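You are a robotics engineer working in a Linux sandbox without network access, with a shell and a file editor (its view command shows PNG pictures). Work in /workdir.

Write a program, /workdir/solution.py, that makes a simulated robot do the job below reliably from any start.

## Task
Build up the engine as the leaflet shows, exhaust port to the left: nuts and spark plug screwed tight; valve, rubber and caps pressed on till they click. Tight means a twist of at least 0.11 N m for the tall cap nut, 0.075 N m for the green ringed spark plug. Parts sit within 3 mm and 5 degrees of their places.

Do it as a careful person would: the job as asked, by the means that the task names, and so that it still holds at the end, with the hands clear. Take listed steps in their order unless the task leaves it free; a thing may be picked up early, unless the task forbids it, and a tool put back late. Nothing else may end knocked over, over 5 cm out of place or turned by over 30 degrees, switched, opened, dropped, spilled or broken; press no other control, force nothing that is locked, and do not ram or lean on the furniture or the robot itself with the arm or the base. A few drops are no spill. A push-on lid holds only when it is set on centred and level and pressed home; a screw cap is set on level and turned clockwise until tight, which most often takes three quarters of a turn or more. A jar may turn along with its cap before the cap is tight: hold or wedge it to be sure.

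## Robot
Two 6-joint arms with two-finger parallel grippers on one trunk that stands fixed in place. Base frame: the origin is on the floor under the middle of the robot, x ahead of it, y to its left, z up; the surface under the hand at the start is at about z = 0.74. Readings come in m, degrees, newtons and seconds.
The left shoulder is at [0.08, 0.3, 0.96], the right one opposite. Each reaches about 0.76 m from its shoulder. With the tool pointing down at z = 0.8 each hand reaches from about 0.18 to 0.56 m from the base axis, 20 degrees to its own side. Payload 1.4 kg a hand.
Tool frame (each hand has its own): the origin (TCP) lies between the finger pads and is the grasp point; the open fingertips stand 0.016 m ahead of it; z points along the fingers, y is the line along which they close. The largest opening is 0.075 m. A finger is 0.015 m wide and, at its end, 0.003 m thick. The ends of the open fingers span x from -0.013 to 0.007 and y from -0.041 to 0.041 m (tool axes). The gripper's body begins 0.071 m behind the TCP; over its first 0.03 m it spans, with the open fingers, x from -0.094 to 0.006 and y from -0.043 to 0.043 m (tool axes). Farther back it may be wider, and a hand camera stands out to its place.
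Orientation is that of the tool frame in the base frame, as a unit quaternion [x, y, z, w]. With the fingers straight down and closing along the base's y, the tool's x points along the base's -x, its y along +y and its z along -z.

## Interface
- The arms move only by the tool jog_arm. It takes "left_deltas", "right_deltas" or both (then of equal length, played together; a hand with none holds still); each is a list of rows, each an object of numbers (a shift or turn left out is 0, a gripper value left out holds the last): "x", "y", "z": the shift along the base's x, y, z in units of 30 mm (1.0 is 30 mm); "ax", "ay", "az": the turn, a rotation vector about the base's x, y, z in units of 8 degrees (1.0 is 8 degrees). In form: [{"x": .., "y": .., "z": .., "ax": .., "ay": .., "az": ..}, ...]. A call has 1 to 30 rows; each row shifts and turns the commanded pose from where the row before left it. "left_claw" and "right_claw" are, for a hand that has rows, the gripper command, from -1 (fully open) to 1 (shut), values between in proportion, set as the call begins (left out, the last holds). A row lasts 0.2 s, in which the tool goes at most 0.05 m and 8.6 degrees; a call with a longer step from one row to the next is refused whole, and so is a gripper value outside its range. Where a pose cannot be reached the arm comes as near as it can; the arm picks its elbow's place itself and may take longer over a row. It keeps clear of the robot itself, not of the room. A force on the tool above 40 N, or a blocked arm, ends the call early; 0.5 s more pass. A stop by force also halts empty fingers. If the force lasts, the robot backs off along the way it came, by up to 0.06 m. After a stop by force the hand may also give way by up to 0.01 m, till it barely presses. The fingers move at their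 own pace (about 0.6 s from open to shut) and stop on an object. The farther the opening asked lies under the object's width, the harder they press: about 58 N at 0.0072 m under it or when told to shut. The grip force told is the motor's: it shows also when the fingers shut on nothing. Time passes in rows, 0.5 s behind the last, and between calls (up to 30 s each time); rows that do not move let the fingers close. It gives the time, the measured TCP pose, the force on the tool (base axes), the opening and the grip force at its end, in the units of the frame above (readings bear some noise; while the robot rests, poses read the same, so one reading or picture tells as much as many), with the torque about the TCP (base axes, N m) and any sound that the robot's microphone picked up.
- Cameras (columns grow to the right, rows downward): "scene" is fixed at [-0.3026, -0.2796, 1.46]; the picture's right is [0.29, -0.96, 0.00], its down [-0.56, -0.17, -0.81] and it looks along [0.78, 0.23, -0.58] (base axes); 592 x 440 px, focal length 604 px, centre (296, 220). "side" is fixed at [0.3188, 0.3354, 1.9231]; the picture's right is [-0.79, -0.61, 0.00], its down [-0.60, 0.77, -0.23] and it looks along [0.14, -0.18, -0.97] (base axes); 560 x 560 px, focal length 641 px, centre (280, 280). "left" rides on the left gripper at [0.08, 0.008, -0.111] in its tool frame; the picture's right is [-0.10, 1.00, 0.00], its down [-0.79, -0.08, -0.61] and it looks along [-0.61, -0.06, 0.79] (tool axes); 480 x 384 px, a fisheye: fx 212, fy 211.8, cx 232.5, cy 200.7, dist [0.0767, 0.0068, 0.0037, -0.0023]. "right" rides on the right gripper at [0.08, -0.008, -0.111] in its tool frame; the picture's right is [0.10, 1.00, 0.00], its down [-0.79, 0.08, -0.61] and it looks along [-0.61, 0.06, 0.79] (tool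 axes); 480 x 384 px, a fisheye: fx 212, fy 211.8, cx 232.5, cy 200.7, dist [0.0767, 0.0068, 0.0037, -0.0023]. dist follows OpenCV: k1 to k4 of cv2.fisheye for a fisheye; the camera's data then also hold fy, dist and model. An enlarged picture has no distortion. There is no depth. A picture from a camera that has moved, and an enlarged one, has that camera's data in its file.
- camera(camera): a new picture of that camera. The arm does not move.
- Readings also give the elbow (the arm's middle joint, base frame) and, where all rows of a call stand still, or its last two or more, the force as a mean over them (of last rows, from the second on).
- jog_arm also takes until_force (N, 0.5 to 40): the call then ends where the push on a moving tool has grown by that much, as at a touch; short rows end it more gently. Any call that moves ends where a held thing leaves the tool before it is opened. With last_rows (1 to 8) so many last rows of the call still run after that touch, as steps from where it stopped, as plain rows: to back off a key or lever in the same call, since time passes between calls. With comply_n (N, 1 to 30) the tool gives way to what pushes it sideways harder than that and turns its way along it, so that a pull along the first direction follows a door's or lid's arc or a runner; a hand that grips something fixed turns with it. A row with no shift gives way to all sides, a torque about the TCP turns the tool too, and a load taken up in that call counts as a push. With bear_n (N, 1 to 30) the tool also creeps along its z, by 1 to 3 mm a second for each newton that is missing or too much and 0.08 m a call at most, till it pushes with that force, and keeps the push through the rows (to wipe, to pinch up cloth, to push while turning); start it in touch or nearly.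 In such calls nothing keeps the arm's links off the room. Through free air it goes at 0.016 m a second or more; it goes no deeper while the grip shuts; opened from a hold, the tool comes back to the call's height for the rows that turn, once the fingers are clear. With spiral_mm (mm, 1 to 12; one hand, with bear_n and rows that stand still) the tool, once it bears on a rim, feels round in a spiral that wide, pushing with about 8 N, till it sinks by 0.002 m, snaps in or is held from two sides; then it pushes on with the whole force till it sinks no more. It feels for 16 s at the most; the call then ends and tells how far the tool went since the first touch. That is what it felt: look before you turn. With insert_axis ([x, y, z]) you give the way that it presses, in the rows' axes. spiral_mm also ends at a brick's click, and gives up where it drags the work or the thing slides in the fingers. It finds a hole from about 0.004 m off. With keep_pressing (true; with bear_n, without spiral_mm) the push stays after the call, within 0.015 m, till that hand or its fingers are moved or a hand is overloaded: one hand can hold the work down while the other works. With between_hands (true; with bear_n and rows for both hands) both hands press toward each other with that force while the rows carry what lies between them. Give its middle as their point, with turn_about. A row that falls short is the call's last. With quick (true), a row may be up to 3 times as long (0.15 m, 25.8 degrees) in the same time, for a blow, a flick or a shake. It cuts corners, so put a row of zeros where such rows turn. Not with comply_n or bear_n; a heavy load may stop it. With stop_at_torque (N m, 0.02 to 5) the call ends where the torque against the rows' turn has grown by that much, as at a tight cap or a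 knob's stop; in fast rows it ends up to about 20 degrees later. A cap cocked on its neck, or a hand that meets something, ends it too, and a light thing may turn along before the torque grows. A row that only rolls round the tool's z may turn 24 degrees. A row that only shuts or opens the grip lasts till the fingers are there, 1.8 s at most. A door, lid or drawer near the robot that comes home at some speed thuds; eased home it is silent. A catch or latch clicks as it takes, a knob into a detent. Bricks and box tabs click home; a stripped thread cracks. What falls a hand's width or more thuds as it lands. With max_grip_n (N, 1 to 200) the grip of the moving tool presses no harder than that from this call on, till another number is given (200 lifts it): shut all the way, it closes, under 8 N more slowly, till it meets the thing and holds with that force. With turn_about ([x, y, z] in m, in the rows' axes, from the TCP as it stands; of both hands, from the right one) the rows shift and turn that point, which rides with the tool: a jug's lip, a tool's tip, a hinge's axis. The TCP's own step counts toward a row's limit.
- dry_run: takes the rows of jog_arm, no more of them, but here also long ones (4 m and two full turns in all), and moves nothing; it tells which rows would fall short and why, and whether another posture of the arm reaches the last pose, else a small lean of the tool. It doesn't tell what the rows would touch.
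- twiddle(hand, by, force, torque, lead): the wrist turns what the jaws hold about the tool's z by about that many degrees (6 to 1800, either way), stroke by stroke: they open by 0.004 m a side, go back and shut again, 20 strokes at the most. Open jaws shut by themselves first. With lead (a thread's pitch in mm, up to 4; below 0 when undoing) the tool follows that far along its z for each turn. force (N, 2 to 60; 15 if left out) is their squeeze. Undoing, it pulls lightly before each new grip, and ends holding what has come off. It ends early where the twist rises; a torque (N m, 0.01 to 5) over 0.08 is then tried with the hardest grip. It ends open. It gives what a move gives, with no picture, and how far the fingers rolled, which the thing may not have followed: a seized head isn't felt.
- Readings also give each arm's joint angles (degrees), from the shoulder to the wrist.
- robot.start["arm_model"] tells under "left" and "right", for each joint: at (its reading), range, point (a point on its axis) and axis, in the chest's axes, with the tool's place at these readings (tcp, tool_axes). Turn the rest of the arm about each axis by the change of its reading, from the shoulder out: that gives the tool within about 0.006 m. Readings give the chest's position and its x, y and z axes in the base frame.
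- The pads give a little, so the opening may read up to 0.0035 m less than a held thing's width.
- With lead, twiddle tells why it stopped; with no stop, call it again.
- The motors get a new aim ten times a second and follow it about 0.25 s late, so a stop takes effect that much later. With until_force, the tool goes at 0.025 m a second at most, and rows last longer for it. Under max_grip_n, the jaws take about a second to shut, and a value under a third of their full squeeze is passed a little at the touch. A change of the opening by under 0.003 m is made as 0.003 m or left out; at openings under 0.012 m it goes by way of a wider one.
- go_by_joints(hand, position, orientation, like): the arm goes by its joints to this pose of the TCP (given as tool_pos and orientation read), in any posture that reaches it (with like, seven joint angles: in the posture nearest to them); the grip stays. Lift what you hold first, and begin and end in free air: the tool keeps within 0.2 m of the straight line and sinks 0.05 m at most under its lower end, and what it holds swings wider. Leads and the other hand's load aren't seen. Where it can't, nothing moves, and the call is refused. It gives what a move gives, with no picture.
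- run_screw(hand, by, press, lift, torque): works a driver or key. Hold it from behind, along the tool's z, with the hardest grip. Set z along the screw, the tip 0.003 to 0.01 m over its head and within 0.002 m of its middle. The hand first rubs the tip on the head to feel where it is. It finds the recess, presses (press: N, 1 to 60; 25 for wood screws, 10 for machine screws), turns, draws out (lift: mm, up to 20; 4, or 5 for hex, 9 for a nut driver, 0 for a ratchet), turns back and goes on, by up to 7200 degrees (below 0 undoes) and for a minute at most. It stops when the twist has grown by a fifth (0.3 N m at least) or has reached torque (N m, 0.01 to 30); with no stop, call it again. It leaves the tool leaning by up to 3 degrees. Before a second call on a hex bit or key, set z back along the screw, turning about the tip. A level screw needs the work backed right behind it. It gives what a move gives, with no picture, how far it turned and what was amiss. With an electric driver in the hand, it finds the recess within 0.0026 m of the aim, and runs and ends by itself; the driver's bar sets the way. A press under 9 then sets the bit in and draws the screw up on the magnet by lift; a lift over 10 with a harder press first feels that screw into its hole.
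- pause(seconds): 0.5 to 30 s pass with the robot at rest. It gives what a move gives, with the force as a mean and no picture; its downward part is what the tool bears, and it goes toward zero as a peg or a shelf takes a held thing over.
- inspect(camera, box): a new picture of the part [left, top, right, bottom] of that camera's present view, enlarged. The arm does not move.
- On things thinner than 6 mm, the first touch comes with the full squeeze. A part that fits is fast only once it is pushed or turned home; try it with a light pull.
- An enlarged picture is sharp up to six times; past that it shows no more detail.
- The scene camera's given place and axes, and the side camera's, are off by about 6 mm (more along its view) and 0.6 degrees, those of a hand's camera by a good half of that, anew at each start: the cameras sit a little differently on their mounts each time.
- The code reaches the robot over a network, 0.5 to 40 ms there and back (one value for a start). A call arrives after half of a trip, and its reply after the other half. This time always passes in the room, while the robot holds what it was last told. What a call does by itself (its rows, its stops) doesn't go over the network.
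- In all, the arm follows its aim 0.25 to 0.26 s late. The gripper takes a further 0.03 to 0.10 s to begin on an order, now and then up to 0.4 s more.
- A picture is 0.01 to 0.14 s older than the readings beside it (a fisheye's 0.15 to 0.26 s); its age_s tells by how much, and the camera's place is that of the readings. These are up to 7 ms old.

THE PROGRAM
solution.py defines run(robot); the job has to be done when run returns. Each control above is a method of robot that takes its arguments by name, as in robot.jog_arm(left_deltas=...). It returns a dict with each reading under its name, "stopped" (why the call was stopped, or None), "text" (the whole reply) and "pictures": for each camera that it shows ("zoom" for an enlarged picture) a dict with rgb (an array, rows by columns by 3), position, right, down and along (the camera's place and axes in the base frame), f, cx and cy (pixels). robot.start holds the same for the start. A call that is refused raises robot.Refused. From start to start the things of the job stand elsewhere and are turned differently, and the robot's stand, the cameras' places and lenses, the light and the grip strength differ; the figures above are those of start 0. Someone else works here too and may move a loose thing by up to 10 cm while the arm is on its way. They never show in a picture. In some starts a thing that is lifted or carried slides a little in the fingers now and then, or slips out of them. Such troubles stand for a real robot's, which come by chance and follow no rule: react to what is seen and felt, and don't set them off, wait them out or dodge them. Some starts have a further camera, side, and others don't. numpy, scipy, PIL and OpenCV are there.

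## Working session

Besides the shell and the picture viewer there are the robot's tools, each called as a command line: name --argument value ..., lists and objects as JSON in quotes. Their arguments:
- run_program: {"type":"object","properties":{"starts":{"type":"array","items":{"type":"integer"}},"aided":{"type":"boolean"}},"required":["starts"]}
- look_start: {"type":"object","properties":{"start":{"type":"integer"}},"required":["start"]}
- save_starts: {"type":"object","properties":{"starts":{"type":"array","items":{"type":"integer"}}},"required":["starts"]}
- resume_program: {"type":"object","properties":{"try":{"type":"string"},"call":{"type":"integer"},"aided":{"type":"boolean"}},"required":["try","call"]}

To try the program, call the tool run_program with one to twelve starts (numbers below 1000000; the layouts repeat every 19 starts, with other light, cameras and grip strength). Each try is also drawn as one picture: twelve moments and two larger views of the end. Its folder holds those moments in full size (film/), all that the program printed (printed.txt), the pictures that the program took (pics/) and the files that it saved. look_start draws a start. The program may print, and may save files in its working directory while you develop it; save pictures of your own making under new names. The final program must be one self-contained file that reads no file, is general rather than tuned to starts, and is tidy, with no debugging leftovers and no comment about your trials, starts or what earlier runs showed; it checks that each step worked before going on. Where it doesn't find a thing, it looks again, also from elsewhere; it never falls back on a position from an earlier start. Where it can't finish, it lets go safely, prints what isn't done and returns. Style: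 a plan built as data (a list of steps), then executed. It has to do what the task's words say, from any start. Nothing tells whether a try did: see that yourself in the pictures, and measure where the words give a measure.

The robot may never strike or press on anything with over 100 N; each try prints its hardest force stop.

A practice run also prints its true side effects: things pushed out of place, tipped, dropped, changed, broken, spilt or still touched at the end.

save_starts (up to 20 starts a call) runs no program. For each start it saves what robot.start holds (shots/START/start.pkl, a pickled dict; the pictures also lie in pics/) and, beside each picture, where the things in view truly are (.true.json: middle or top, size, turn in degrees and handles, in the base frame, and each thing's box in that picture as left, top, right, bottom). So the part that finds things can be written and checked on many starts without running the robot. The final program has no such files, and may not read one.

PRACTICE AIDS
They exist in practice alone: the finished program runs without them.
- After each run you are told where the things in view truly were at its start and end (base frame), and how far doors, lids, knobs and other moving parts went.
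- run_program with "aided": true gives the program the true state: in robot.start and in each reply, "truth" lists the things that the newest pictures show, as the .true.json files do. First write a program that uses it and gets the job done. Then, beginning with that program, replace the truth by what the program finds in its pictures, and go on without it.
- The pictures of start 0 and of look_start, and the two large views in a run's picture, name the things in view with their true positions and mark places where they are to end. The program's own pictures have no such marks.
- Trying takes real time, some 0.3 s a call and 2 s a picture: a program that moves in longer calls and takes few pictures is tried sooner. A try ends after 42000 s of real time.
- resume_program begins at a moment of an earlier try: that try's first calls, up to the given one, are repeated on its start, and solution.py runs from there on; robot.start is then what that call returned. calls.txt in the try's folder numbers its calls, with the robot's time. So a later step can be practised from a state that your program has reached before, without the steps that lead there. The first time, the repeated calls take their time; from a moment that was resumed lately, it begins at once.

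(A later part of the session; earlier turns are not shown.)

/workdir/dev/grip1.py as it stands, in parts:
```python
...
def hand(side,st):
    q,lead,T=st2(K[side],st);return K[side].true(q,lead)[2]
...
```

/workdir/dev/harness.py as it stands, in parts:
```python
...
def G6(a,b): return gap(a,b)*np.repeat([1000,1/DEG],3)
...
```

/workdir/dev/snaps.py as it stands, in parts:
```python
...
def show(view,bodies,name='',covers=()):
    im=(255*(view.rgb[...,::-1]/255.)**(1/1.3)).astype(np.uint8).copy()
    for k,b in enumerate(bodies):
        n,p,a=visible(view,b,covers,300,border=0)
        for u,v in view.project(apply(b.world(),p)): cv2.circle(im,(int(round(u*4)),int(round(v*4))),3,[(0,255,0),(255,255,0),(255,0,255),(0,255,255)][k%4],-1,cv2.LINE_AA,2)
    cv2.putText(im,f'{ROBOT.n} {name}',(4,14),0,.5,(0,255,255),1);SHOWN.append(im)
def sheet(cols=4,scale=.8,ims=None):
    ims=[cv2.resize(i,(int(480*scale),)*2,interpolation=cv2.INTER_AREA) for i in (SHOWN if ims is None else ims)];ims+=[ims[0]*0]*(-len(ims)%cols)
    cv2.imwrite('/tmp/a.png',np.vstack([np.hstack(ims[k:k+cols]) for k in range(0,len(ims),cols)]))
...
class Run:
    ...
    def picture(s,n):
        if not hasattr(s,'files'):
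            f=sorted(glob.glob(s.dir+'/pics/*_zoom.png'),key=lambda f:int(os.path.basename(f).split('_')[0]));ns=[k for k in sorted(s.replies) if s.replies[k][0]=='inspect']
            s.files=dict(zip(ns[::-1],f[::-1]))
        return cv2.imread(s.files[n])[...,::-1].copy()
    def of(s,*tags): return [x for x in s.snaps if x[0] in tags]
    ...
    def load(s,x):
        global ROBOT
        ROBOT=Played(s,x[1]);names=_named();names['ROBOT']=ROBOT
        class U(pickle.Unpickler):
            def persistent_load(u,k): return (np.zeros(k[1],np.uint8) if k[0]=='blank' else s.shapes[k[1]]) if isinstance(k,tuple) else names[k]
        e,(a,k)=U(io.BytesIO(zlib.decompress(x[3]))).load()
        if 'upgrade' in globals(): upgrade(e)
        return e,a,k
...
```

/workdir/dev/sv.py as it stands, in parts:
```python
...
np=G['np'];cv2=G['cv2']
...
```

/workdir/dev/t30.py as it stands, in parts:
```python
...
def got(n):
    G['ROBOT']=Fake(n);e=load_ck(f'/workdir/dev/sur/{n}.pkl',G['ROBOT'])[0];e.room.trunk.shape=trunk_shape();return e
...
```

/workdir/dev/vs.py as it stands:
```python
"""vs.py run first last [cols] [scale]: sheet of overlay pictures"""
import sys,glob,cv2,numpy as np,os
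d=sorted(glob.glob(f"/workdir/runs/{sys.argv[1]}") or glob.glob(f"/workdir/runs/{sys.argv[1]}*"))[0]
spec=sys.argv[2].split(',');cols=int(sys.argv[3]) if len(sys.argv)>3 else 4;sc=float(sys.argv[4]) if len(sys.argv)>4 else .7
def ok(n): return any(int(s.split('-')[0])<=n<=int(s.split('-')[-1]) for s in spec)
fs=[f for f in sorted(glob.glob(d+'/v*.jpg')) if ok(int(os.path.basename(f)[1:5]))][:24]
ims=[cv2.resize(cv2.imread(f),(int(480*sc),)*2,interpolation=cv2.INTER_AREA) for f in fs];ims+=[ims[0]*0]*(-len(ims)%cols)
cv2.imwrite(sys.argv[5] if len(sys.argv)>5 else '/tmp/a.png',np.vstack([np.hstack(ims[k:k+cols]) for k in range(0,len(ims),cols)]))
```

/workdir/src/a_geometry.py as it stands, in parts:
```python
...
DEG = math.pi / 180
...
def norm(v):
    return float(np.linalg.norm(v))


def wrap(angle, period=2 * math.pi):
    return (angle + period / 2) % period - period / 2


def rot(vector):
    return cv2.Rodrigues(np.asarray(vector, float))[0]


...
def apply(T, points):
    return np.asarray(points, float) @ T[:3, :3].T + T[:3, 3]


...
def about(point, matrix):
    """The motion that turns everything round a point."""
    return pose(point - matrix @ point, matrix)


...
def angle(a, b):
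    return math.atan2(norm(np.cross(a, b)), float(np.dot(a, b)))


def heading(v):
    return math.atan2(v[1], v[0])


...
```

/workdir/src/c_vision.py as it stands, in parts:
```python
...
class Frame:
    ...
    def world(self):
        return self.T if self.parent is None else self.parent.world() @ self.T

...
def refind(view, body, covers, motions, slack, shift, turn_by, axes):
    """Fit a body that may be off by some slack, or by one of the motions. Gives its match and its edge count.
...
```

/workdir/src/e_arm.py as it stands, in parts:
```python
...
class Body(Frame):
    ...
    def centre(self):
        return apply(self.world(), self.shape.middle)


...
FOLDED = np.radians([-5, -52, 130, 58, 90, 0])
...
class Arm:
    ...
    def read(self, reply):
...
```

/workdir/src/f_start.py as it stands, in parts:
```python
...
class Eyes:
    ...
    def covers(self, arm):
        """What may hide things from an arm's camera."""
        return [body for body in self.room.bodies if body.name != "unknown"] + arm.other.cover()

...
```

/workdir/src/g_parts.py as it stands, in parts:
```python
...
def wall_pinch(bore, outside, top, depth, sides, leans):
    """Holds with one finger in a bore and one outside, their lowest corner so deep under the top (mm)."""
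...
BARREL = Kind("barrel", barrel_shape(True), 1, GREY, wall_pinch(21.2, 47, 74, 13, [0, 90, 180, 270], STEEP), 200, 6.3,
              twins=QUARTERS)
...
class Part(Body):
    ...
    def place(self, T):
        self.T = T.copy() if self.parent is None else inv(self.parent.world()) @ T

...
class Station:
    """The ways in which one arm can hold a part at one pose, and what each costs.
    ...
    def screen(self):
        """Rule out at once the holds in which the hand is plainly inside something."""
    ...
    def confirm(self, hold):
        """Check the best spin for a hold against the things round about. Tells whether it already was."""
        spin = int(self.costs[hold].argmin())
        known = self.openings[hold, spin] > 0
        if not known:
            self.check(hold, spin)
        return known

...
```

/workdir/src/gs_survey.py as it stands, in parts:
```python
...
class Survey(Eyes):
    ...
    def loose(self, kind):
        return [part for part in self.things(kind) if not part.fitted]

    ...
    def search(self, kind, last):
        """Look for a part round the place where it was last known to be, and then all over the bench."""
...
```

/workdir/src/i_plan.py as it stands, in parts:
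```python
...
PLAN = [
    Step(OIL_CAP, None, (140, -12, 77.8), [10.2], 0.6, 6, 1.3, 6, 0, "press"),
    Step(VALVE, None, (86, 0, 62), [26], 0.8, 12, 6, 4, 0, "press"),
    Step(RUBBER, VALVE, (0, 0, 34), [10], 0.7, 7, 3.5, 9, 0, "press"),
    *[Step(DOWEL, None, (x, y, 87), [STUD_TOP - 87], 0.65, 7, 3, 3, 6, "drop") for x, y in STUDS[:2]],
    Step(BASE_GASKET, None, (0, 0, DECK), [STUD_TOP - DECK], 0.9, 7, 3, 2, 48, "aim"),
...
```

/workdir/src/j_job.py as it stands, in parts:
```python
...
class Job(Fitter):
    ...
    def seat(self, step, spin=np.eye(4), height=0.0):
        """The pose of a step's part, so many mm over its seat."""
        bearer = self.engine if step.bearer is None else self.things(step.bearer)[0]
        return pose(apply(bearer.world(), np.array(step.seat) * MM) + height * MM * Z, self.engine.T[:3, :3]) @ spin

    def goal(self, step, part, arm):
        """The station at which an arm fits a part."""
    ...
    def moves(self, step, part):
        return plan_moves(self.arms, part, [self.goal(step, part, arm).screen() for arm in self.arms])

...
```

```bash
cd /workdir/dev; python3 vs.py 069_start33 476-492 4 0.6; grep -n -A3 "^655\b\|^ *655 " ../runs/069_start23/replies.txt | cut -c1-600 | head -20
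```

```text
655:655 jog_arm {'left_deltas': 12} stopped=stopped in row 12 (left hand): the arm was blocked; the commanded pose is now the measured one | t: 773.7 / left joints allow a turn about the tool's z of: [130.0, -100.0] / stops so far: 3, the hardest at 45 N / stopped in row 12 (left hand): the arm was blocked; the commanded pose is now the measured one
656-656 jog_arm {'left_deltas': 4} stopped=stopped in row 4 (left hand): the arm was blocked; the commanded pose is now the measured one | t: 775.6 / left joints allow a turn about the tool's z of: [130.0, -100.0] / stops so far: 4, the hardest at 45 N / stopped in row 4 (left hand): the arm was blocked; the commanded pose is now the measured one
657-657 jog_arm {'right_deltas': 5} stopped=None | t: 777.1 / right joints allow a turn about the tool's z of: [140.0, -150.0] / stops so far: 4, the hardest at 45 N
658-658 go_by_joints {'hand': 'left', 'position': [0.6577918027486233, 0.031004776192127142, 0.8415142037365557], 'orientation': [0.056264338448380385, 0.8712411587313474, -0.05994819375351333, 0.4839208423049337], 'like': [26.9, 57.9, 0.0, 67.7, -2.9, 103.7, 12.0]} stopped=None | t: 777.9 / stops so far: 4, the hardest at 45 N
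```

View /tmp/a.png

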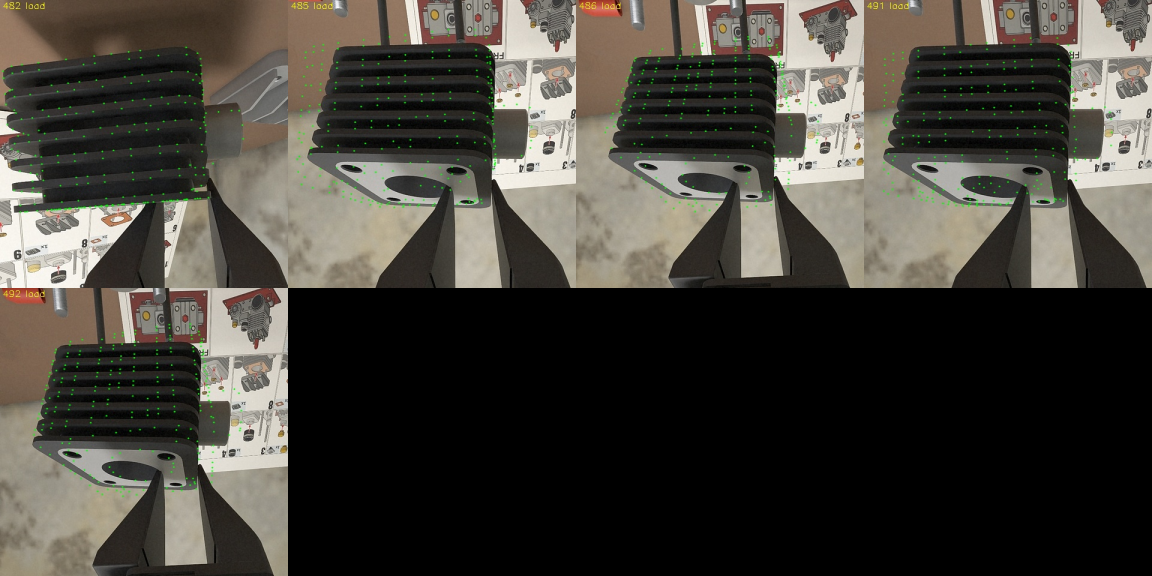

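```bash
cd /workdir/dev; cat t62.py par.sh; grep -n -A22 "^def barrel_shape" ../src/b_shapes.py; grep -n -B1 -A22 "^FINGER = \|^FINGER_EDGE" ../src/b_shapes.py | head -70; nproc
```

```text
exec(open('t30.py').read())
import time
np.set_printoptions(precision=2,suppress=True,linewidth=200)
ONLY=os.environ.get('ONLY')
def feas(n):
    e=got(n);e.__class__=Job;out=[];t0=time.time();e.tips=None
    for a in e.arms: a.q=FOLDED;a.load=None
    for b in e.room.bodies:
        if isinstance(b,Part): b.shunned=0.
    for s in PLAN:
        parts=e.loose(s.kind)
        if not parts or s.bearer and not e.things(s.bearer): out.append(s.kind.name+':absent');continue
        best=([],np.inf,parts[0])
        if not ONLY or s.kind.name in ONLY.split(','):
            for p in parts:
                m,c=e.moves(s,p)
                if c<best[1]: best=m,c,p
                if c<4: break
            m,c,p=best
            if c>8 or len(m)>2 or ONLY or any(norm(rotvec(x.skew[:3,:3]))>.01 for x in m):
                r=min(norm((p.centre()-a.linkage.foot)[:2]) for a in e.arms)
                out.append(f"{s.kind.name}:{''.join(x.arm.side[0] for x in m)}/{c:.0f}"+(f"[r{r:.2f} x{p.centre()[0]:.2f} e{tuple(int(x) for x in apply(inv(e.engine.T),p.centre())*1000)} t{angle(p.T[:3,2],Z)/DEG:.0f}]" if not m else f'~{norm(rotvec(m[0].skew[:3,:3]))/DEG:.0f}'))
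        p=best[2];p.T=e.seat(s);p.fitted=True
        if s.finish=='screw' and (not ONLY or s.kind.name in ONLY.split(',')):
            try:
                a,P=e.stroke(p,e.seat(s),THREADS[s.kind])
                if len(P)<17: out.append(f"stroke{len(P)*7.5-7.5}")
            except Trouble: out.append('NOSTROKE '+s.kind.name)
    print(n,'%.0fs'%(time.time()-t0),' '.join(out),flush=True)
for n in map(int,sys.argv[1:]): feas(n)
# par.sh script.py [layouts]: runs on two cores
s=$1;shift;L=${@:-0 1 2 3 4 5 6 7 8 9 10 11 12 13 14 15 16 17 18}
echo $L | tr ' ' '\n' | xargs -P 2 -n 1 python3 $s > /tmp/par.out 2>/tmp/par.err; sort -n /tmp/par.out | cut -c1-${W:-400}; tail -5 /tmp/par.err | cut -c1-200
107:def barrel_shape(with_port):
108-    s = Shape(2.5)
109-    s.lathe([(25.5, 0), (25.5, 10)], "black", rings=(0,))
110-    for z in np.linspace(10, 71, 7):
111-        s.slab(94, 94, 12, z, z + 3, "black")
112-    s.slab(76, 76, 12, 10, 73, "black", loops=())
113-    s.prism(rounded(76, 76, 12), 73, 74.1, "grey", loops=(1,), uprights=False)
114-    s.ring(21.2, 74.1)
115-    for x, y in STUDS:
116-        s.ring(5.25, 74.1, at(x, y))
117-    s.bore = 21.2
118-    return port_shape(s) if with_port else s.finish()
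119-
120-
121-def head_shape():
122-    s = Shape(2.0)
123-    s.slab(94, 94, 12, 0, 12, "grey")
124-    s.ring(7.6, 12)
125-    for x, y in STUDS:
126-        s.ring(4.4, 12, at(x, y))
127-    sideways = pose(matrix=np.c_[Y, Z, X])
128-    for side in (1, -1):
129-        for x, end, top in ((15.1, 46, 14.7), (43, 40, 12.9)):
211-# Along a finger: z, the x of its sloping edge, and the y of its inner and outer faces.
212:FINGER = np.array([(16, -5.5, -0.1, 2.8), (-10.8, -29.7, 0.7, 7.5), (-28, -45.5, 1.8, 14.7), (-40, -62, 2.6, 19.7),
213-                   (-46, -77, 3.0, 22.2), (-50, -96, 3.0, 24), (-59, -96, 3.0, 25)])
214:FINGER_EDGE = 5.5
215-
216-
217-def finger_shape(side):
218-    s = Shape(2.0)
219-    cuts = np.array([[(FINGER_EDGE, side * outer, z), (FINGER_EDGE, side * inner, z), (x, side * inner, z),
220-                      (x, side * min(outer, 15), z)] for z, x, inner, outer in FINGER])
221-    for k in range(len(cuts) - 1):
222-        s.solid(np.vstack(cuts[k:k + 2]), "black")
223-        for a, b in zip(cuts[k, :3], cuts[k + 1, :3]):
224-            if k < 3:
225-                s.line(a, b)
226-    s.line(cuts[0, 0], cuts[0, 1])
227-    s.line(cuts[0, 1], cuts[0, 2])
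228-    s.box((-96, -side * 30, -68), (6, side * 25, -59), "black")
229-    return s.finish()
230-
231-
232-def palm_shape():
233-    s = Shape(3.0)
234-    s.box((-95, -44, -86), (6, 44, -66), "black")
235-    s.solid(np.vstack([level(polygon(32, 12), z) for z in (-86, -200)]), "black", at(-43.5))
236-    return s.finish()
2
```

```bash
cd /workdir/dev; cat harness.py main.py
```

```text
import pickle,time,traceback,glob,os,sys
np.set_printoptions(precision=2,suppress=True,linewidth=170)
QUIET=set()
def trace(tag,*a):
    if tag.strip() not in QUIET: print(ROBOT.n,tag,*[f'{x:.2f}' if isinstance(x,float) else x for x in a])
def G6(a,b): return gap(a,b)*np.repeat([1000,1/DEG],3)
def said(r): return ' / '.join(l[:90] for l in r['text'].split('\n') if not l.startswith(('left','right','chest')))
def describe(e,moves): return [(m.arm.side,'hold %d lean %.0f'%(m.hold,angle(m.grasp[:3,2],-Z)/DEG*np.sign(-m.grasp[2,0])),'skew %.0f'%(norm(rotvec(m.skew[:3,:3]))/DEG),round(m.opening*1000),apply(inv(e.engine.T),m.goal[:3,3]).round(2).tolist(),round(m.goal[2,2],1).item()) for m in moves]
def record(tag,arm,path):
    with open('moves.pkl','ab') as f: pickle.dump((tag,arm.side,path[-4:],arm.q,arm.aim,arm.linkage.weight(arm.q),arm.load.name if arm.load else None,np.r_[arm.reply[arm.side+'_ft_force'],arm.reply[arm.side+'_ft_torque']]),f)
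class Counted:
    def __init__(s,robot): s.robot=robot;s.start=robot.start;s.Refused=robot.Refused;s.n=0;s.last=robot.start;s.log=[]
    def __getattr__(s,k):
        f=getattr(s.robot,k)
        def call(**a):
            s.n+=1;r=f(**a)
            if 't' in r: s.last=r
            with open('replies.pkl','ab') as o: pickle.dump((s.n,k,{**r,'pictures':{c:{**P,'rgb':None} for c,P in r.get('pictures',{}).items()}}),o)
            with open('replies.txt','a') as o: o.write(f"{s.n} {k} {({x:(len(y) if x.endswith('deltas') else y) for x,y in a.items()})} stopped={r.get('stopped')} | "+' / '.join(l for l in r['text'].split('\n') if not l.startswith(('left_','right_','chest')))+'\n')
            return r
        return call
def _named():
    g={k:v for k,v in globals().items() if isinstance(v,(type,Shape)) or callable(v) and getattr(v,'__module__',None)==__name__ or type(v).__name__ in('Kind','Sort')}
    for k,v in list(g.items()):
        if type(v).__name__ in('Kind','Sort'): g[k+'.shape']=v.shape
    g.update({f'F{k}':v for k,v in FINGERS.items()})
    return g
def checkpoint(state,label=''):
    names={id(v):k for k,v in _named().items()};names[id(ROBOT)]='ROBOT'
    class P(pickle.Pickler):
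        def persistent_id(s,o): return names.get(id(o))
    r=ROBOT.last
    with open(f"ck_{r['t']:.1f}_{ROBOT.n}.pkl",'wb') as f:
        pickle.dump((np.r_[r['left_tool_pos'],r['right_tool_pos']],ROBOT.n),f);P(f).dump(state)
    print(f"CK call {ROBOT.n} t {r['t']:.0f} cpu {time.process_time():.0f} {label}")
def load_ck(path,robot=None):
    names=_named();names['ROBOT']=robot
    class U(pickle.Unpickler):
        def persistent_load(s,k): return names[k]
    with open(path,'rb') as f:
        n=pickle.load(f)[1];return U(f).load(),n
def restore():
    r=ROBOT.start
    if r['t']==0: return None
    if 'SNAP' in globals(): return from_snap(*SNAP)[0]
    here=np.r_[r['left_tool_pos'],r['right_tool_pos']]
    files=[f for f in sorted(glob.glob("/workdir/runs/*/ck_*.pkl"),reverse=True) if abs(float(f.split('ck_')[1].split('_')[0])-r['t'])<3+r['t']*.01]
    best=min(files,key=lambda f:round(norm(pickle.load(open(f,'rb'))[0]-here)*1000+.2*abs(float(f.split('ck_')[1].split('_')[0])-r['t']),1))
    state,ROBOT.n=load_ck(best,ROBOT);print('resumed',best,r['t'],(pickle.load(open(best,'rb'))[0]-here)*1000)
    if 'upgrade' in globals(): upgrade(state)
    for a in state.arms: a.read(r)
    return state
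def pack(view,**kw):
    a=view.arm
    return dict(rgb=cv2.imencode('.png',view.rgb)[1],f=view.f,cx=view.centre[0]+.5,cy=view.centre[1]+.5,hand=view.frame.parent.T.copy(),mount=view.frame.T.copy(),
        side=a.side,opening=a.opening,q=a.q.copy(),oq=a.other.q.copy(),ohand=a.other.hand.T.copy(),oopening=a.other.opening,**kw)
def show(view,bodies,name='',covers=()):
    im=(255*(view.rgb[...,::-1]/255.)**(1/1.3)).astype(np.uint8).copy()
    for k,b in enumerate(bodies):
        n,p,a=visible(view,b,covers,250,border=0)
        for u,v in view.project(apply(b.world(),p)): cv2.circle(im,(int(round(u*4)),int(round(v*4))),3,[(0,255,0),(255,255,0),(255,0,255),(0,255,255)][k%4],-1,cv2.LINE_AA,2)
    cv2.putText(im,f'{ROBOT.n} {name}',(4,14),0,.5,(0,255,255),1);cv2.imwrite(f'v{ROBOT.n:04d}_{len(glob.glob(f"v{ROBOT.n:04d}*"))}.jpg',im)
def run(robot):
    global ROBOT
    ROBOT=Counted(robot);out=sys.stdout;sys.stdout=open('log.txt','w',buffering=1)
    global STATE
    STATE=restore()
    try: script(ROBOT,STATE)
    except Exception:
        traceback.print_exc(file=sys.stdout)
        if STATE is not None: checkpoint(STATE,'crash')
    sys.stdout.close();sys.stdout=out;print(''.join(open('log.txt').readlines()[-2:])[-200:])
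SHAPES={}
def snap(tag,e,args):
    names={id(v):k for k,v in _named().items()};names[id(ROBOT)]='ROBOT'
    class P(pickle.Pickler):
        def persistent_id(s,o):
            if id(o) in names: return names[id(o)]
            if isinstance(o,np.ndarray) and o.dtype==np.uint8 and o.size>50000: return ('blank',o.shape)
            if isinstance(o,Shape):
                if id(o) not in SHAPES:
                    SHAPES[id(o)]=(len(SHAPES),o)
                    with open('shapes.pkl','ab') as f: pickle.dump(o.__dict__,f)
                return ('shape',SHAPES[id(o)][0])
    import io,zlib
    b=io.BytesIO();P(b).dump((e,args))
    with open('snaps.pkl','ab') as f: pickle.dump((tag,ROBOT.n,getattr(e,'done',0),zlib.compress(b.getvalue(),3)),f)
def _wrap(cls,name):
    f=getattr(cls,name)
    def g(self,*a,**k):
        if 'ROBOT' in globals() and not globals().get('OFFLINE'): snap(name,self,(a,k))
        return f(self,*a,**k)
    setattr(cls,name,g)
for _n in ('line_up','orient','examine','examine_load','locate','gauge','get_level','look_at','moves','search','stroke','put_down','triangulate'): _wrap(Job,_n)
def from_snap(run,n):
    """state of the last snapshot taken at call n of a run"""
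    import io,zlib
    def every(path):
        with open(f'/workdir/runs/{run}/{path}','rb') as f:
            while 1:
                try: yield pickle.load(f)
                except EOFError: return
    shapes=[]
    for d in every('shapes.pkl'): o=Shape.__new__(Shape);o.__dict__.update(d);shapes.append(o)
    x=[x for x in every('snaps.pkl') if x[1]==n][0];names=_named();names['ROBOT']=ROBOT
    class U(pickle.Unpickler):
        def persistent_load(u,k): return (np.zeros(k[1],np.uint8) if k[0]=='blank' else shapes[k[1]]) if isinstance(k,tuple) else names[k]
    e,(a,k)=U(io.BytesIO(zlib.decompress(x[3]))).load();ROBOT.n=n
    if 'upgrade' in globals(): upgrade(e)
    for arm in e.arms: arm.read(ROBOT.start)
    return e,a
def upgrade(e):
    pass
def script(robot,e):
    global STATE
    QUIET.update(['cand','found','mount'])
    if e is None:
        e=STATE=Job(robot);e.prepare()
        print('found',[(b.name,(apply(inv(e.engine.T),b.centre())*1000).round().tolist(),round(angle(b.T[:3,2],Z)/DEG),round(float(b.merit),2)) for b in e.room.bodies[1:]])
    failed=[];crashes=0
    while e.done<min(len(PLAN),LAST):
        try: e.work(PLAN[:LAST])
        except Exception:
            traceback.print_exc(file=sys.stdout);crashes+=1;checkpoint(e,'crash')
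            if crashes<3: continue
        if e.done<min(len(PLAN),LAST):
            kind=PLAN[e.done].kind;failed.append((e.done,kind.name));print('FAILED',failed)
            if kind in (BARREL,HEAD,PLUG) or len(failed)>2: break
            e.done+=1+(kind is VALVE)
    e.recover()
    for a in e.arms: a.park()
    print('END',e.done,failed)
LAST=99
ATTEMPTS=3
```

```bash
cd /workdir/dev; cat > t76.py <<'E'
exec(open('t30.py').read())
np.set_printoptions(precision=2,suppress=True,linewidth=200)
LE=np.array([round(angle(T[:3,2],-Z)/DEG*np.sign(-T[2,0])) for T in BARREL.holds])
def feas(n):
    e=got(n);e.__class__=Job;e.tips=None;out=[]
    for a in e.arms: a.q=FOLDED;a.load=None
    for b in e.room.bodies:
        if isinstance(b,Part): b.shunned=0.
    for s in PLAN[:6]:
        ps=e.loose(s.kind)
        if ps: ps[0].T=e.seat(s);ps[0].fitted=True
    s=PLAN[6];p=e.loose(BARREL)[0]
    for a in e.arms:
        for nm,st in (('pick',Station(a,p,p.T).screen()),('goal',e.goal(s,p,a).screen())):
            r=[]
            for L in range(18,66,6):
                idx=np.flatnonzero(LE==L)
                for h in idx:
                    while np.isfinite(st.costs[h].min()) and not st.confirm(h): pass
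                c=st.costs[idx].min()
                if np.isfinite(c): r.append(f'{L}:{c:.1f}')
                if len(r)==2: break
            out.append(f'{a.side[0]}{nm} '+' '.join(r))
    p.shunned=np.where(LE>42,np.inf,0)
    m,c=e.moves(s,p)
    r=[norm((p.centre()-a.linkage.foot)[:2]) for a in e.arms]
    print(n,np.array(r),' | '.join(out),'PLAN',round(c,1),[(x.arm.side[0],int(LE[x.hold])) for x in m],flush=True)
for n in map(int,sys.argv[1:]): feas(n)
E
time bash par.sh t76.py
```

```text
0 [0.64 0.75] lpick 42:0.8 48:0.3 | lgoal 42:0.4 48:0.3 | rpick  | rgoal 24:0.8 30:0.2 PLAN 1.1 [('l', 42)]
1 [0.41 0.52] lpick 18:0.0 24:0.1 | lgoal 30:0.4 36:0.3 | rpick 18:0.0 24:0.0 | rgoal 18:0.3 24:0.2 PLAN 0.2 [('r', 24)]
2 [0.58 0.57] lpick 24:1.6 30:0.2 | lgoal  | rpick 18:1.8 24:0.7 | rgoal 24:0.5 30:0.2 PLAN 0.5 [('r', 42)]
3 [0.6  0.66] lpick 36:0.5 42:0.2 | lgoal 42:0.6 48:0.3 | rpick  | rgoal 24:0.4 30:0.2 PLAN 6.5 [('r', 42), ('r', 30)]
4 [0.66 0.67] lpick 48:0.9 54:0.4 | lgoal 48:0.6 54:0.4 | rpick  | rgoal 30:0.4 36:0.2 PLAN 17.9 [('l', 42), ('l', 42), ('l', 42), ('r', 42)]
5 [0.65 0.64] lpick 48:0.7 54:0.3 | lgoal 48:1.4 54:0.4 | rpick 60:0.9 | rgoal 24:1.1 30:0.2 PLAN 6.1 [('r', 36)]
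6 [0.63 0.61] lpick 36:0.7 42:0.3 | lgoal 48:1.5 54:0.4 | rpick 36:0.3 42:0.2 | rgoal 18:0.8 24:0.2 PLAN 3.3 [('r', 42), ('r', 24)]
8 [0.47 0.62] lpick 18:0.0 24:0.1 | lgoal 48:0.9 54:0.5 | rpick 36:1.2 42:0.4 | rgoal 24:0.5 30:0.2 PLAN 3.3 [('l', 18), ('r', 36)]
9 [0.49 0.61] lpick 18:0.0 24:0.0 | lgoal 48:0.8 54:0.5 | rpick 36:0.7 42:0.3 | rgoal 18:1.1 24:0.3 PLAN 3.5 [('l', 18), ('r', 36)]
10 [0.44 0.71] lpick 18:0.0 24:0.0 | lgoal 24:1.1 30:0.3 | rpick 60:0.9 | rgoal 30:1.5 36:0.4 PLAN 0.4 [('l', 30)]
11 [0.62 0.67] lpick 36:0.7 42:0.2 | lgoal 36:1.6 42:0.4 | rpick 54:1.6 60:0.8 | rgoal 24:0.4 30:0.2 PLAN 7.2 [('l', 42), ('l', 42)]
12 [0.35 0.81] lpick 18:0.0 24:0.0 | lgoal 18:0.2 24:0.1 | rpick  | rgoal  PLAN 0.3 [('l', 24)]
13 [0.45 0.6 ] lpick 18:0.1 24:0.1 | lgoal 30:0.5 36:0.3 | rpick 30:1.1 36:0.2 | rgoal 18:0.7 24:0.3 PLAN 3.2 [('l', 18), ('l', 36)]
14 [0.66 0.67] lpick 48:0.5 54:0.3 | lgoal 48:0.9 54:0.4 | rpick 48:1.8 54:0.6 | rgoal 18:0.8 24:0.2 PLAN 2.8 [('r', 42)]
15 [0.6  0.62] lpick 30:0.9 36:0.2 | lgoal 36:1.0 42:0.3 | rpick  | rgoal 18:0.6 24:0.2 PLAN 6.2 [('l', 30), ('l', 42)]
16 [0.39 0.57] lpick 18:0.0 24:0.1 | lgoal 24:0.7 30:0.3 | rpick 24:0.2 30:0.1 | rgoal 18:0.5 24:0.2 PLAN 0.5 [('l', 30)]
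17 [0.64 0.72] lpick 42:0.6 48:0.4 | lgoal 42:0.4 48:0.3 | rpick  | rgoal 30:0.3 36:0.2 PLAN 1.7 [('l', 42)]
18 [0.68 0.65] lpick  | lgoal 30:1.2 36:0.4 | rpick  | rgoal 36:0.5 42:0.3 PLAN 6.3 [('r', 42), ('r', 42)]
                   ~~~~~~^^^
  File "/workdir/src/j_job.py", line 14, in seat
    bearer = self.engine if step.bearer is None else self.things(step.bearer)[0]
                                                     ~~~~~~~~~~~~~~~~~~~~~~~~^^^
IndexError: list index out of range
real	0m13.430s
user	0m25.047s
sys	0m0.700s
```

```bash
cd /workdir/runs; python3 - <<'E'
import glob,re
for d in sorted(glob.glob('0[56]*_start*')):
    try: L=open(d+'/log.txt').read().split('\n')
    except: continue
    for i,l in enumerate(L):
        m=re.search(r"plan barrel [\d.]+ \[\('(\w+)', 'hold (\d+) lean (\d+)', 'skew (\d+)",l)
        if m and int(m[3])>=30:
            ops=[];g=None;tr=''
            for x in L[i+1:]:
                if 'plan ' in x or 'done 7' in x or 'look at' in x: break
                if ' grip ' in x and g is None: g=x.split()[2],x.split('[')[1].split()[2]
                k=re.search(r'load barrel ([\d.]+).*opening ([\d.]+)',x)
                if k: ops.append(float(k[2]))
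                if x.startswith('barrel:'): tr=x[-75:-44]
            if g: print(m[3],d,m[1],m[2],m[4],g,ops[:1],ops[-1:],len(ops),tr)
E
```

```text
42 058_start9 right 71 0 ('28.80', '-0.73') [28.5] [28.5] 3 
30 064_start16 left 69 0 ('27.70', '-1.07') [27.7] [27.7] 3 
42 065_start9 right 71 0 ('28.50', '-0.88') [28.5] [28.5] 3 
48 066_start0 left 27 0 ('29.10', '-0.54') [27.7] [27.7] 4 
60 066_start0 left 29 0 ('30.20', '0.21') [30.2] [30.2] 3 
36 066_start10 left 70 0 ('28.00', '0.26') [28.0] [28.0] 3 
60 066_start13 left 44 0 ('30.60', '-0.28') [30.3] [30.3] 3 
30 066_start16 left 69 0 ('27.70', '-1.06') [27.7] [27.7] 3 
30 066_start2 right 24 0 ('27.60', '-0.57') [27.6] [27.6] 35 
42 066_start2 right 26 0 ('28.00', '2.57') [28.0] [28.0] 1 ): the held thing left the tool
42 066_start2 right 26 0 ('28.30', '0.15') [28.3] [28.3] 27 
48 066_start3 left 12 0 ('28.30', '1.04') [28.3] [28.3] 2 
54 066_start3 right 88 0 ('30.10', '-0.45') [25.0] [25.0] 4 
30 066_start3 right 99 0 ('27.50', '0.61') [27.5] [27.2] 63 
30 066_start3 right 99 0 ('27.50', '-0.67') [27.5] [27.4] 51 
30 066_start3 right 99 0 ('27.40', '0.21') [27.5] [27.4] 65 
60 066_start5 left 74 0 ('29.90', '1.01') [29.9] [24.9] 37 
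60 066_start7 left 119 0 ('30.00', '0.34') [28.8] [25.0] 4 
48 066_start7 left 72 0 ('29.20', '0.03') [29.2] [29.2] 6 
54 066_start8 left 73 0 ('30.20', '-1.21') [28.2] [28.2] 4 
54 066_start8 left 73 0 ('29.60', '-1.12') [29.6] [29.6] 3 
48 066_start9 right 102 0 ('28.50', '1.99') [25.0] [25.0] 10 ): the held thing left the tool
36 069_start21 right 25 0 ('27.80', '0.3') [27.8] [27.5] 3 
42 069_start22 left 86 0 ('28.10', '0.6') [27.8] [27.8] 2 
54 069_start22 right 88 0 ('29.60', '0.16') [] [] 0 ): the held thing left the tool
54 069_start22 right 88 0 ('30.00', '-0.44') [28.1] [28.1] 2 ight hand): the arm was blocked
30 069_start22 right 54 0 ('28.10', '-1.82') [28.1] [27.8] 3 
60 069_start23 left 44 0 ('30.40', '0.12') [25.0] [25.0] 6 left hand): the arm was blocked
60 069_start24 left 74 0 ('30.10', '0.76') [24.8] [24.8] 6 
60 069_start24 left 29 0 ('29.40', '1.06') [29.4] [25.2] 6 
48 069_start28 right 72 0 ('28.80', '0.03') [27.3] [27.3] 4 
36 069_start28 right 25 0 ('27.90', '-0.66') [27.9] [27.3] 4 
60 069_start30 right 89 0 ('30.40', '0.26') [30.4] [25.8] 3 ight hand): the arm was blocked
30 069_start30 right 54 0 ('27.50', '0.19') [27.5] [27.5] 3 
54 069_start33 left 73 0 ('29.60', '-0.62') [29.4] [25.2] 13 left hand): the arm was blocked
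60 069_start33 left 74 0 ('31.20', '-1.23') [] [] 0 left hand): the arm was blocked
42 069_start34 left 86 0 ('28.30', '-0.92') [28.3] [28.3] 2 
48 069_start34 right 87 0 ('29.00', '0.08') [28.3] [27.3] 5 
60 069_start36 left 59 0 ('30.90', '-0.53') [30.9] [30.6] 2 
54 069_start36 left 103 0 ('29.40', '0.58') [29.4] [29.3] 2 
54 069_start36 left 73 0 ('29.80', '-0.94') [29.8] [29.8] 3 
60 069_start37 left 29 15 ('30.80', '0.35') [30.0] [28.1] 8 
36 069_start37 left 70 0 ('28.10', '-0.7') [28.1] [28.1] 3 
```

```bash
cd /workdir/dev; cat > t77.py <<'E'
exec(open('t30.py').read())
np.set_printoptions(precision=2,suppress=True,linewidth=200)
LS=range(18,52,3)
H=wall_pinch(21.2,47,74,13,[0,90,180,270],LS);NF=len(H);H+=wall_pinch(21.2,61.5,74,13,[45,135,225,315],LS)
BARREL.holds,BARREL.widths,BARREL.costs=(np.array(c) for c in zip(*H));BARREL.drags=np.zeros(len(H),bool)
LE=np.array([round(angle(T[:3,2],-Z)/DEG*np.sign(-T[2,0])) for T in BARREL.holds]);C=np.arange(len(H))>=NF
def feas(n):
    e=got(n);e.__class__=Job;e.tips=None;out=[]
    for a in e.arms: a.q=FOLDED;a.load=None
    for b in e.room.bodies:
        if isinstance(b,Part): b.shunned=0.
    for s in PLAN[3:6]:
        ps=e.loose(s.kind)
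        if ps: ps[0].T=e.seat(s);ps[0].fitted=True
    s=PLAN[6];p=e.loose(BARREL)[0]
    for a in e.arms:
        for nm,st in (('pick',Station(a,p,p.T).screen()),('goal',e.goal(s,p,a).screen())):
            r=[]
            for corner in (0,1):
              for L in LS:
                idx=np.flatnonzero((LE==L)&(C==corner))
                for h in idx:
                    while np.isfinite(st.costs[h].min()) and not st.confirm(h): pass
                c=st.costs[idx].min()
                if c<2: r.append(f'{"FC"[corner]}{L}');break
            out.append(f'{a.side[0]}{nm} '+' '.join(r))
    r=[norm((p.centre()-a.linkage.foot)[:2]) for a in e.arms]
    print(n,np.array(r),[round(wrap(heading(p.T[:3,0])-heading(p.centre()-a.linkage.foot),math.pi/2)/DEG) for a in e.arms],' | '.join(out),flush=True)
for n in map(int,sys.argv[1:]): feas(n)
E
time bash par.sh t77.py
```

```text
0 [0.64 0.75] [-3, 37] lpick F42 C42 | lgoal F39 C39 | rpick  | rgoal F24 C21
1 [0.41 0.52] [-35, -24] lpick F18 C18 | lgoal F27 C27 | rpick F18 C18 | rgoal F18 C18
2 [0.58 0.57] [15, 42] lpick F24 C27 | lgoal  | rpick F18 C24 | rgoal F21 C21
3 [0.6  0.66] [-10, 23] lpick F33 C33 | lgoal F39 | rpick  | rgoal F21 C18
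4 [0.66 0.67] [18, -36] lpick F48 C48 | lgoal F45 | rpick  | rgoal F27 C27
5 [0.65 0.64] [-3, 32] lpick F45 C51 | lgoal F48 | rpick C39 | rgoal F24 C24
6 [0.63 0.61] [-27, 5] lpick F36 C33 | lgoal F48 | rpick F33 C30 | rgoal F18 C18
7 [0.62 0.66] [-16, 18] lpick F33 C33 | lgoal F36 C36 | rpick  | rgoal F27 C27
8 [0.47 0.62] [29, -36] lpick F18 C18 | lgoal F45 | rpick F36 C36 | rgoal F21 C21
9 [0.49 0.61] [26, -39] lpick F18 C18 | lgoal F45 | rpick F33 C33 | rgoal F18 C18
10 [0.44 0.71] [-24, 9] lpick F18 C18 | lgoal F24 C24 | rpick  | rgoal F30 C30
11 [0.62 0.67] [15, -40] lpick F36 C33 | lgoal F36 C39 | rpick  | rgoal F21 C21
12 [0.35 0.81] [11, -32] lpick F18 C18 | lgoal F18 C18 | rpick  | rgoal 
13 [0.45 0.6 ] [-41, -19] lpick F18 C18 | lgoal F27 C27 | rpick F30 C30 | rgoal F18 C18
14 [0.66 0.67] [13, -40] lpick F45 C45 | lgoal F48 | rpick F48 | rgoal F18 C18
15 [0.6  0.62] [-24, 7] lpick F30 C30 | lgoal F36 C36 | rpick C39 | rgoal F18 C18
16 [0.39 0.57] [-39, -23] lpick F18 C18 | lgoal F21 C24 | rpick F21 C18 | rgoal F18 C18
17 [0.64 0.72] [41, -11] lpick F39 C36 | lgoal F39 C39 | rpick  | rgoal F27 C24
18 [0.68 0.65] [32, -22] lpick  | lgoal F30 C30 | rpick F39 C39 | rgoal F33 C30
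real	0m9.711s
user	0m17.806s
sys	0m0.580s
```

```bash
cd /workdir/runs; awk '$1>=553 && $1<=559' 069_start28/log.txt | cut -c1-170; echo; for d in 069_start*; do grep -h "^[0-9]* grip" $d/log.txt; done | sed 's/\[/ /;s/\]/ /' | awk '{n++; e=sqrt($7^2+$8^2+$9^2); if(e>2)a++; if(e>3)b++; if($9>1.5)c++} END{print n,a,b,c}'; for d in 069_start*; do grep -H "^[0-9]* grip" $d/log.txt; done | sed 's/\[/ /;s/\]/ /' | awk '{e=sqrt($7^2+$8^2+$9^2); if(e>2.5)print}' | cut -c1-120
```

```text
553 examine barrel 0.89 [ 0.31  1.14  0.51  0.25 -0.08  0.19]
554 settle [ 1.37  2.18 -2.32  0.08  0.02  0.16]
555    step left [ 0.    0.29  0.    0.   -1.13 -1.29] share [  nan -0.08   nan   nan  0.77  0.78] boost [1.7  1.15 1.15 1.15 1.15 1.15] friction [ 0.    1.66  0.    0.  
555 settle [ 0.59  0.22 -2.16 -0.04  0.13 -0.28]
556    step left [ 0.    0.29  0.   -0.34  0.    0.64] share [ nan 1.81  nan 0.86  nan 0.93] boost [1.7  1.35 1.15 1.15 1.15 1.15] friction [ 0.    1.65  0.   -1.2   0.  
556 settle [ 0.98 -0.67  2.41 -0.18  0.03 -0.09]
557    step left [ 0.   -0.3   0.    0.    0.   -0.33] share [ nan 0.55  nan  nan  nan 0.29] boost [1.7  1.15 1.15 1.15 1.15 1.15] friction [ 0.   -1.66  0.    0.    0.  
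557 settle [ 0.5  -0.53  1.24 -0.11  0.08 -0.13]
558    step left [ 0.   -0.15  0.    0.    0.   -0.32] share [ nan 3.9   nan  nan  nan 0.94] boost [1.7  1.15 1.15 1.15 1.15 1.27] friction [ 0.   -1.66  0.    0.    0.  
559 grip 27.10 of 27.95 52.10 [ 0.7  -0.82  3.73 -0.18 -0.74  0.79]

251 35 12 10
069_start20/log.txt:509 grip 16.00 of 17.63 16.20   2.11  3.55  2.38  0.65 -0.96 -0.11 
069_start21/log.txt:270 grip 34.80 of 36.70 25.80  -2.19  0.9  -6.76  0.35  0.3   0.8  
069_start21/log.txt:950 grip 13.80 of 16.00 32.40   0.84 -2.43  0.91 -0.35 -0.15 -0.36 
069_start22/log.txt:842 grip 3.30 of 3.00 20.60   2.39 -3.86  3.02 -1.31 -1.31 -1.63 
069_start22/log.txt:1256 grip 14.80 of 16.00 33.40   0.78 -2.3  -1.47 -0.11  0.02 -0.52 
069_start22/log.txt:1509 grip 13.30 of 16.00 35.80   2.28  0.74  1.27 -0.19 -0.27  0.82 
069_start23/log.txt:416 grip 9.00 of 10.00 36.90   1.53  1.55  2.65  0.98  0.3  -0.38 
069_start24/log.txt:535 grip 35.00 of 36.70 27.90  -1.88  0.51 -2.11  0.19  0.46  0.63 
069_start24/log.txt:1291 grip 0.00 of 16.00 28.90  -0.14 -1.66  4.64  0.04 -0.39 -0.84 
069_start25/log.txt:2016 grip 20.20 of 21.00 38.50  -2.85 -0.2  -4.24  0.3   0.74 -1.22 
069_start28/log.txt:559 grip 27.10 of 27.95 52.10   0.7  -0.82  3.73 -0.18 -0.74  0.79 
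069_start30/log.txt:695 grip 0.00 of 3.00 39.40   3.27 -0.51  5.75 -0.82 -0.68 -0.85 
069_start30/log.txt:722 grip 2.70 of 3.00 22.70   3.4  -2.61  2.44 -0.03 -1.37 -1.05 
069_start30/log.txt:1013 grip 14.60 of 16.00 32.50   1.88  1.6   3.45  0.24 -0.51  0.79 
069_start30/log.txt:1923 grip 14.10 of 15.00 32.70  -1.56 -1.38  2.2  -0.23  0.06 -0.09 
069_start33/log.txt:196 grip 25.00 of 26.00 32.90  -2.18  0.9  -1.09  0.02  0.77  0.29 
069_start34/log.txt:1708 grip 14.30 of 15.00 37.80  -3.57  2.5  -3.33  0.55  0.88  0.03 
```

```bash
cd /workdir/runs; f(){ echo "-- $1"; awk -v a=$(($2-6)) -v b=$2 '$1>=a && $1<=b' 069_start$1/log.txt | grep -v examine | sed 's/boost.*//; s/  */ /g' | cut -c1-130; }; f 21 270; f 24 1291; f 25 2016; f 30 695; f 30 1013; f 34 1708; f 22 1256; f 20 509
```

```text
-- 21
265 settle [ 0.59 1.92 -2.46 -0.02 0.02 -0. ]
266 step right [ 0. 0.22 0. 0. -0.68 0. ] share [ nan -0.04 nan nan 0.78 nan] 
266 settle [ 3. -1.54 3.08 -0.22 -0.09 -0.14]
267 step right [ 0. 0. -0.56 0. 0. -0.49] share [ nan nan 1.3 nan nan 0.77] 
267 settle [-0.76 0.17 -2.11 -0.05 0.16 -0.25]
268 step right [0. 0.21 0. 0. 0. 0. ] share [ nan -0.19 nan nan nan nan] 
268 settle [-0.67 0.2 -1.97 -0.02 0.16 -0.28]
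269 step right [0. 0.19 0. 0. 0. 0. ] share [ nan 4.41 nan nan nan nan] 
270 grip 34.80 of 36.70 25.80 [-2.19 0.9 -6.76 0.35 0.3 0.8 ]
-- 24
1285 step right [ 0. 0.73 0. -0.92 0. 0.74] share [ nan -0.03 nan 0. nan 0.41] 
1285 settle [ 1.58 0.15 -4.26 -0.08 -0.03 0.04]
1286 step right [ 0. 0.74 0. -0.87 0. 1.12] share [ nan 0.01 nan -0. nan 0.18] 
1286 settle [ 1.59 0.05 -4.16 -0.08 -0.03 0.1 ]
1287 step right [ 0. 0.73 0. -0.88 0. 1.01] share [ nan 0.02 nan 0. nan 0.19] 
1287 settle [ 1.49 -0.08 -4.07 -0.1 -0.01 0.16]
1288 step right [ 0. 0.72 0. -0.88 0. 0.8 ] share [ nan 0.01 nan -0.08 nan 0.38] 
1289 sink 4.18 short 3.93
1290 sink 4.18 short 3.73
1291 grip 0.00 of 16.00 28.90 [-0.14 -1.66 4.64 0.04 -0.39 -0.84]
-- 25
2011 settle [ 2.48 0.6 0.95 -0.07 -0.09 -0.01]
2012 step right [ 0. 0. -0.38 0. 0. 1.28] share [ nan nan 0.08 nan nan 0.78] 
2012 settle [-0. 0.36 1.38 -0.06 0.09 0.34]
2013 step right [ 0. -0.14 0. 0. 0. 0. ] share [ nan -0.91 nan nan nan nan] 
2013 settle [-4. 1.51 -1.88 0. 0.35 0.35]
2014 step right [0. 0. 0.58 0.34 0. 0.32] share [ nan nan 0.64 1.58 nan 0.62] 
2014 settle [-0.37 0.12 -1.26 -0.03 0.06 0.39]
2015 step right [0. 0.15 0. 0. 0. 0. ] share [ nan 5.49 nan nan nan nan] 
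2016 grip 20.20 of 21.00 38.50 [-2.85 -0.2 -4.24 0.3 0.74 -1.22]
-- 30
693 settle [-1.02 -3.66 -2.24 -0.02 0.06 -0.01]
694 step left [0. 0. 0. 0.47 1.3 0. ] share [nan nan nan 0.7 0.9 nan] 
694 settle [ 0.33 -0.02 -0.37 0.24 -0.1 0.29]
695 grip 0.00 of 3.00 39.40 [ 3.27 -0.51 5.75 -0.82 -0.68 -0.85]
-- 30
1007 step right [ 0. 0.69 0. -0.39 0. -1.1 ] share [ nan -0.02 nan 0.01 nan 0.55] 
1007 settle [-1.08 -0.44 -4.43 0.08 0.05 -0.2 ]
1008 step right [-0.13 0.72 0. -0.44 0. 0. ] share [ 0.05 -0.01 nan -0.02 nan nan] 
1008 settle [-0.98 -0.45 -4.42 0.08 0.05 -0.19]
1009 step right [-0.13 0.73 0. -0.47 0. 0. ] share [0.07 0.03 nan 0.02 nan nan] 
1009 settle [-0.98 -0.37 -4.34 0.08 0.05 -0.19]
1010 step right [-0.12 0.71 0. -0.44 0. 0. ] share [ 0.42 -0. nan 0.18 nan nan] 
1011 sink 4.54 short 4.12
1012 sink 4.54 short 4.17
1013 grip 14.60 of 16.00 32.50 [ 1.88 1.6 3.45 0.24 -0.51 0.79]
-- 34
1703 settle [ 1.06 -0.92 0.55 -0.1 -0.14 0.07]
1704 step left [ 0. 0. -0.24 0. 0. 0. ] share [ nan nan 1.98 nan nan nan] 
1704 settle [-5.18 2.91 -1.19 0.21 0.37 0.04]
1705 step left [0. 0. 0.44 0.91 0. 0. ] share [ nan nan 2.42 0.92 nan nan] 
1705 settle [ 1.88 -1.66 1.87 -0.13 -0.18 0.06]
1706 step left [ 0. 0. -0.51 0. 0. -0.48] share [ nan nan 2.88 nan nan 0.42] 
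1706 settle [-4.53 2.56 -4.51 0.17 0.31 -0. ]
1707 step left [0. 0. 1.12 0. 0. 0. ] share [ nan nan 1.54 nan nan nan] 
1708 grip 14.30 of 15.00 37.80 [-3.57 2.5 -3.33 0.55 0.88 0.03]
-- 22
1254 settle [-0.47 -1.11 -3.46 -0.14 -0.04 -0.03]
1255 step right [0. 0.53 0. 0. 0. 0.62] share [ nan 1.02 nan nan nan 0.8 ] 
1255 settle [-0.1 0.6 -0.15 0.02 -0.05 0.12]
1256 grip 14.80 of 16.00 33.40 [ 0.78 -2.3 -1.47 -0.11 0.02 -0.52]
-- 20
504 settle [ 2.9 1.98 1.39 0.25 -0.17 -0.02]
505 step right [ 0. 0. -0.53 0. 0.67 0.71] share [ nan nan 2.23 nan 0.94 0.85] 
505 settle [-3.93 -7.09 -7.41 -0.43 0.45 0.18]
506 step right [0. 0. 1.77 0. 0. 0. ] share [ nan nan 0.91 nan nan nan] 
506 settle [-0.51 -0.51 -1.55 0.04 0.19 0.19]
507 step right [0. 0.19 0. 0. 0. 0. ] share [ nan -0.1 nan nan nan nan] 
507 settle [1.63 2.81 3.14 0.27 0.06 0.18]
508 step right [ 0. 0. -0.77 0. 0. -0.56] share [ nan nan 1.28 nan nan 0.87] 
509 grip 16.00 of 17.63 16.20 [ 2.11 3.55 2.38 0.65 -0.96 -0.11]
```

```bash
cd /workdir/dev; cat > t78.py <<'E'
exec(open('snaps.py').read())
import time
for s,n in ((33,485),(24,816),(24,856),(28,597),(30,525),(23,666),(34,700),(37,600),(22,640)):
    R=Run(f'069_start{s}')
    xs=[x for x in R.of('examine_load') if x[2]==6 and x[1]>=n-1] or [x for x in R.of('examine_load') if x[2]==6]
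    for x in xs:
        e,a,k=R.load(x);arm=a[0]
        if arm.load.kind is BARREL and (arm.opening<arm.gripped-.0012): break
    else: print(s,'none');continue
    part=arm.load;axes=arm.hand.T[:3,:3];start=part.T.copy();tips=apply(arm.hand.T,[0,0,.01]);W=part.world()
    arm.picture(part.centre(),.07)
    try: view=arm.picture(part.centre(),.07)
    except StopIteration: e,a,k=R.load(x);arm=a[0];part=arm.load;view=arm.picture(part.centre(),.07)
    res=[];t=time.time()
    for base in range(-48,49,12):
        part.place(about(tips,rot(axes[:,1]*base*DEG))@W)
        motions=[about(tips,rot(axes[:,1]*b*DEG)) for b in (0,-4,4)]
        m,ed=refind(view,part,e.covers(arm),motions,.016,np.array([.25,.1,.25])*.016,(2*DEG,5*DEG,3*DEG),axes)
        res.append((m,base,part.T.copy()))
    m,base,part.T=max(res,key=lambda r:r[0])
    print(s,x[1],'op %.1f'%(arm.opening*1000),np.array([r[0] for r in res]),base,G6(start,part.T),'%.1fs'%(time.time()-t))
    show(view,[part],str(s))
sheet(5,.5)
E
python3 t78.py
```

```text
33 484 op 25.4 [0.46 0.46 0.49 0.46 0.42 0.43 0.37 0.35 0.35] -24 [-10.19   5.69  26.23  -2.45 -21.42   0.57] 0.5s
24 815 op 24.8 [0.56 0.55 0.51 0.59 0.54 0.49 0.51 0.5  0.47] -12 [ 3.45 -2.3  12.66  0.19 -6.37  0.17] 0.5s
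24 880 op 25.2 [0.47 0.44 0.43 0.47 0.65 0.49 0.46 0.41 0.39] 0 [ 4.98 -2.14  3.29  2.44 -4.12  0.39] 0.5s
28 596 op 27.3 [0.68 0.46 0.92 0.47 0.41 0.34 0.31 0.26 0.25] -24 [-15.49   3.29  20.69  -5.21 -17.02  -0.76] 0.5s
30 524 op 25.8 [0.4  0.38 0.41 0.48 0.41 0.32 0.32 0.34 0.38] -12 [  3.13  -5.68  27.59   2.62 -14.41  -0.88] 0.5s
23 665 op 25.0 [0.46 0.48 0.57 0.53 0.46 0.48 0.49 0.48 0.54] -24 [-19.31  -1.35  17.35  -0.53 -21.98   0.42] 0.5s
34 562 op 27.3 [0.5  0.48 0.5  0.7  0.78 0.55 0.38 0.44 0.45] 0 [-3.47 -0.17  6.93  0.09 -4.26 -0.23] 0.5s
37 599 op 28.1 [0.46 0.43 0.44 0.43 0.53 0.38 0.41 0.43 0.44] 0 [-0.93 -2.63 -0.48 -1.04 -0.09 -0.64] 0.5s
22 640 op 28.1 [0.57 0.5  0.55 0.53 0.44 0.38 0.33 0.37 0.44] -48 [-34.48   1.88  34.34   1.33 -45.38   2.66] 0.5s
```

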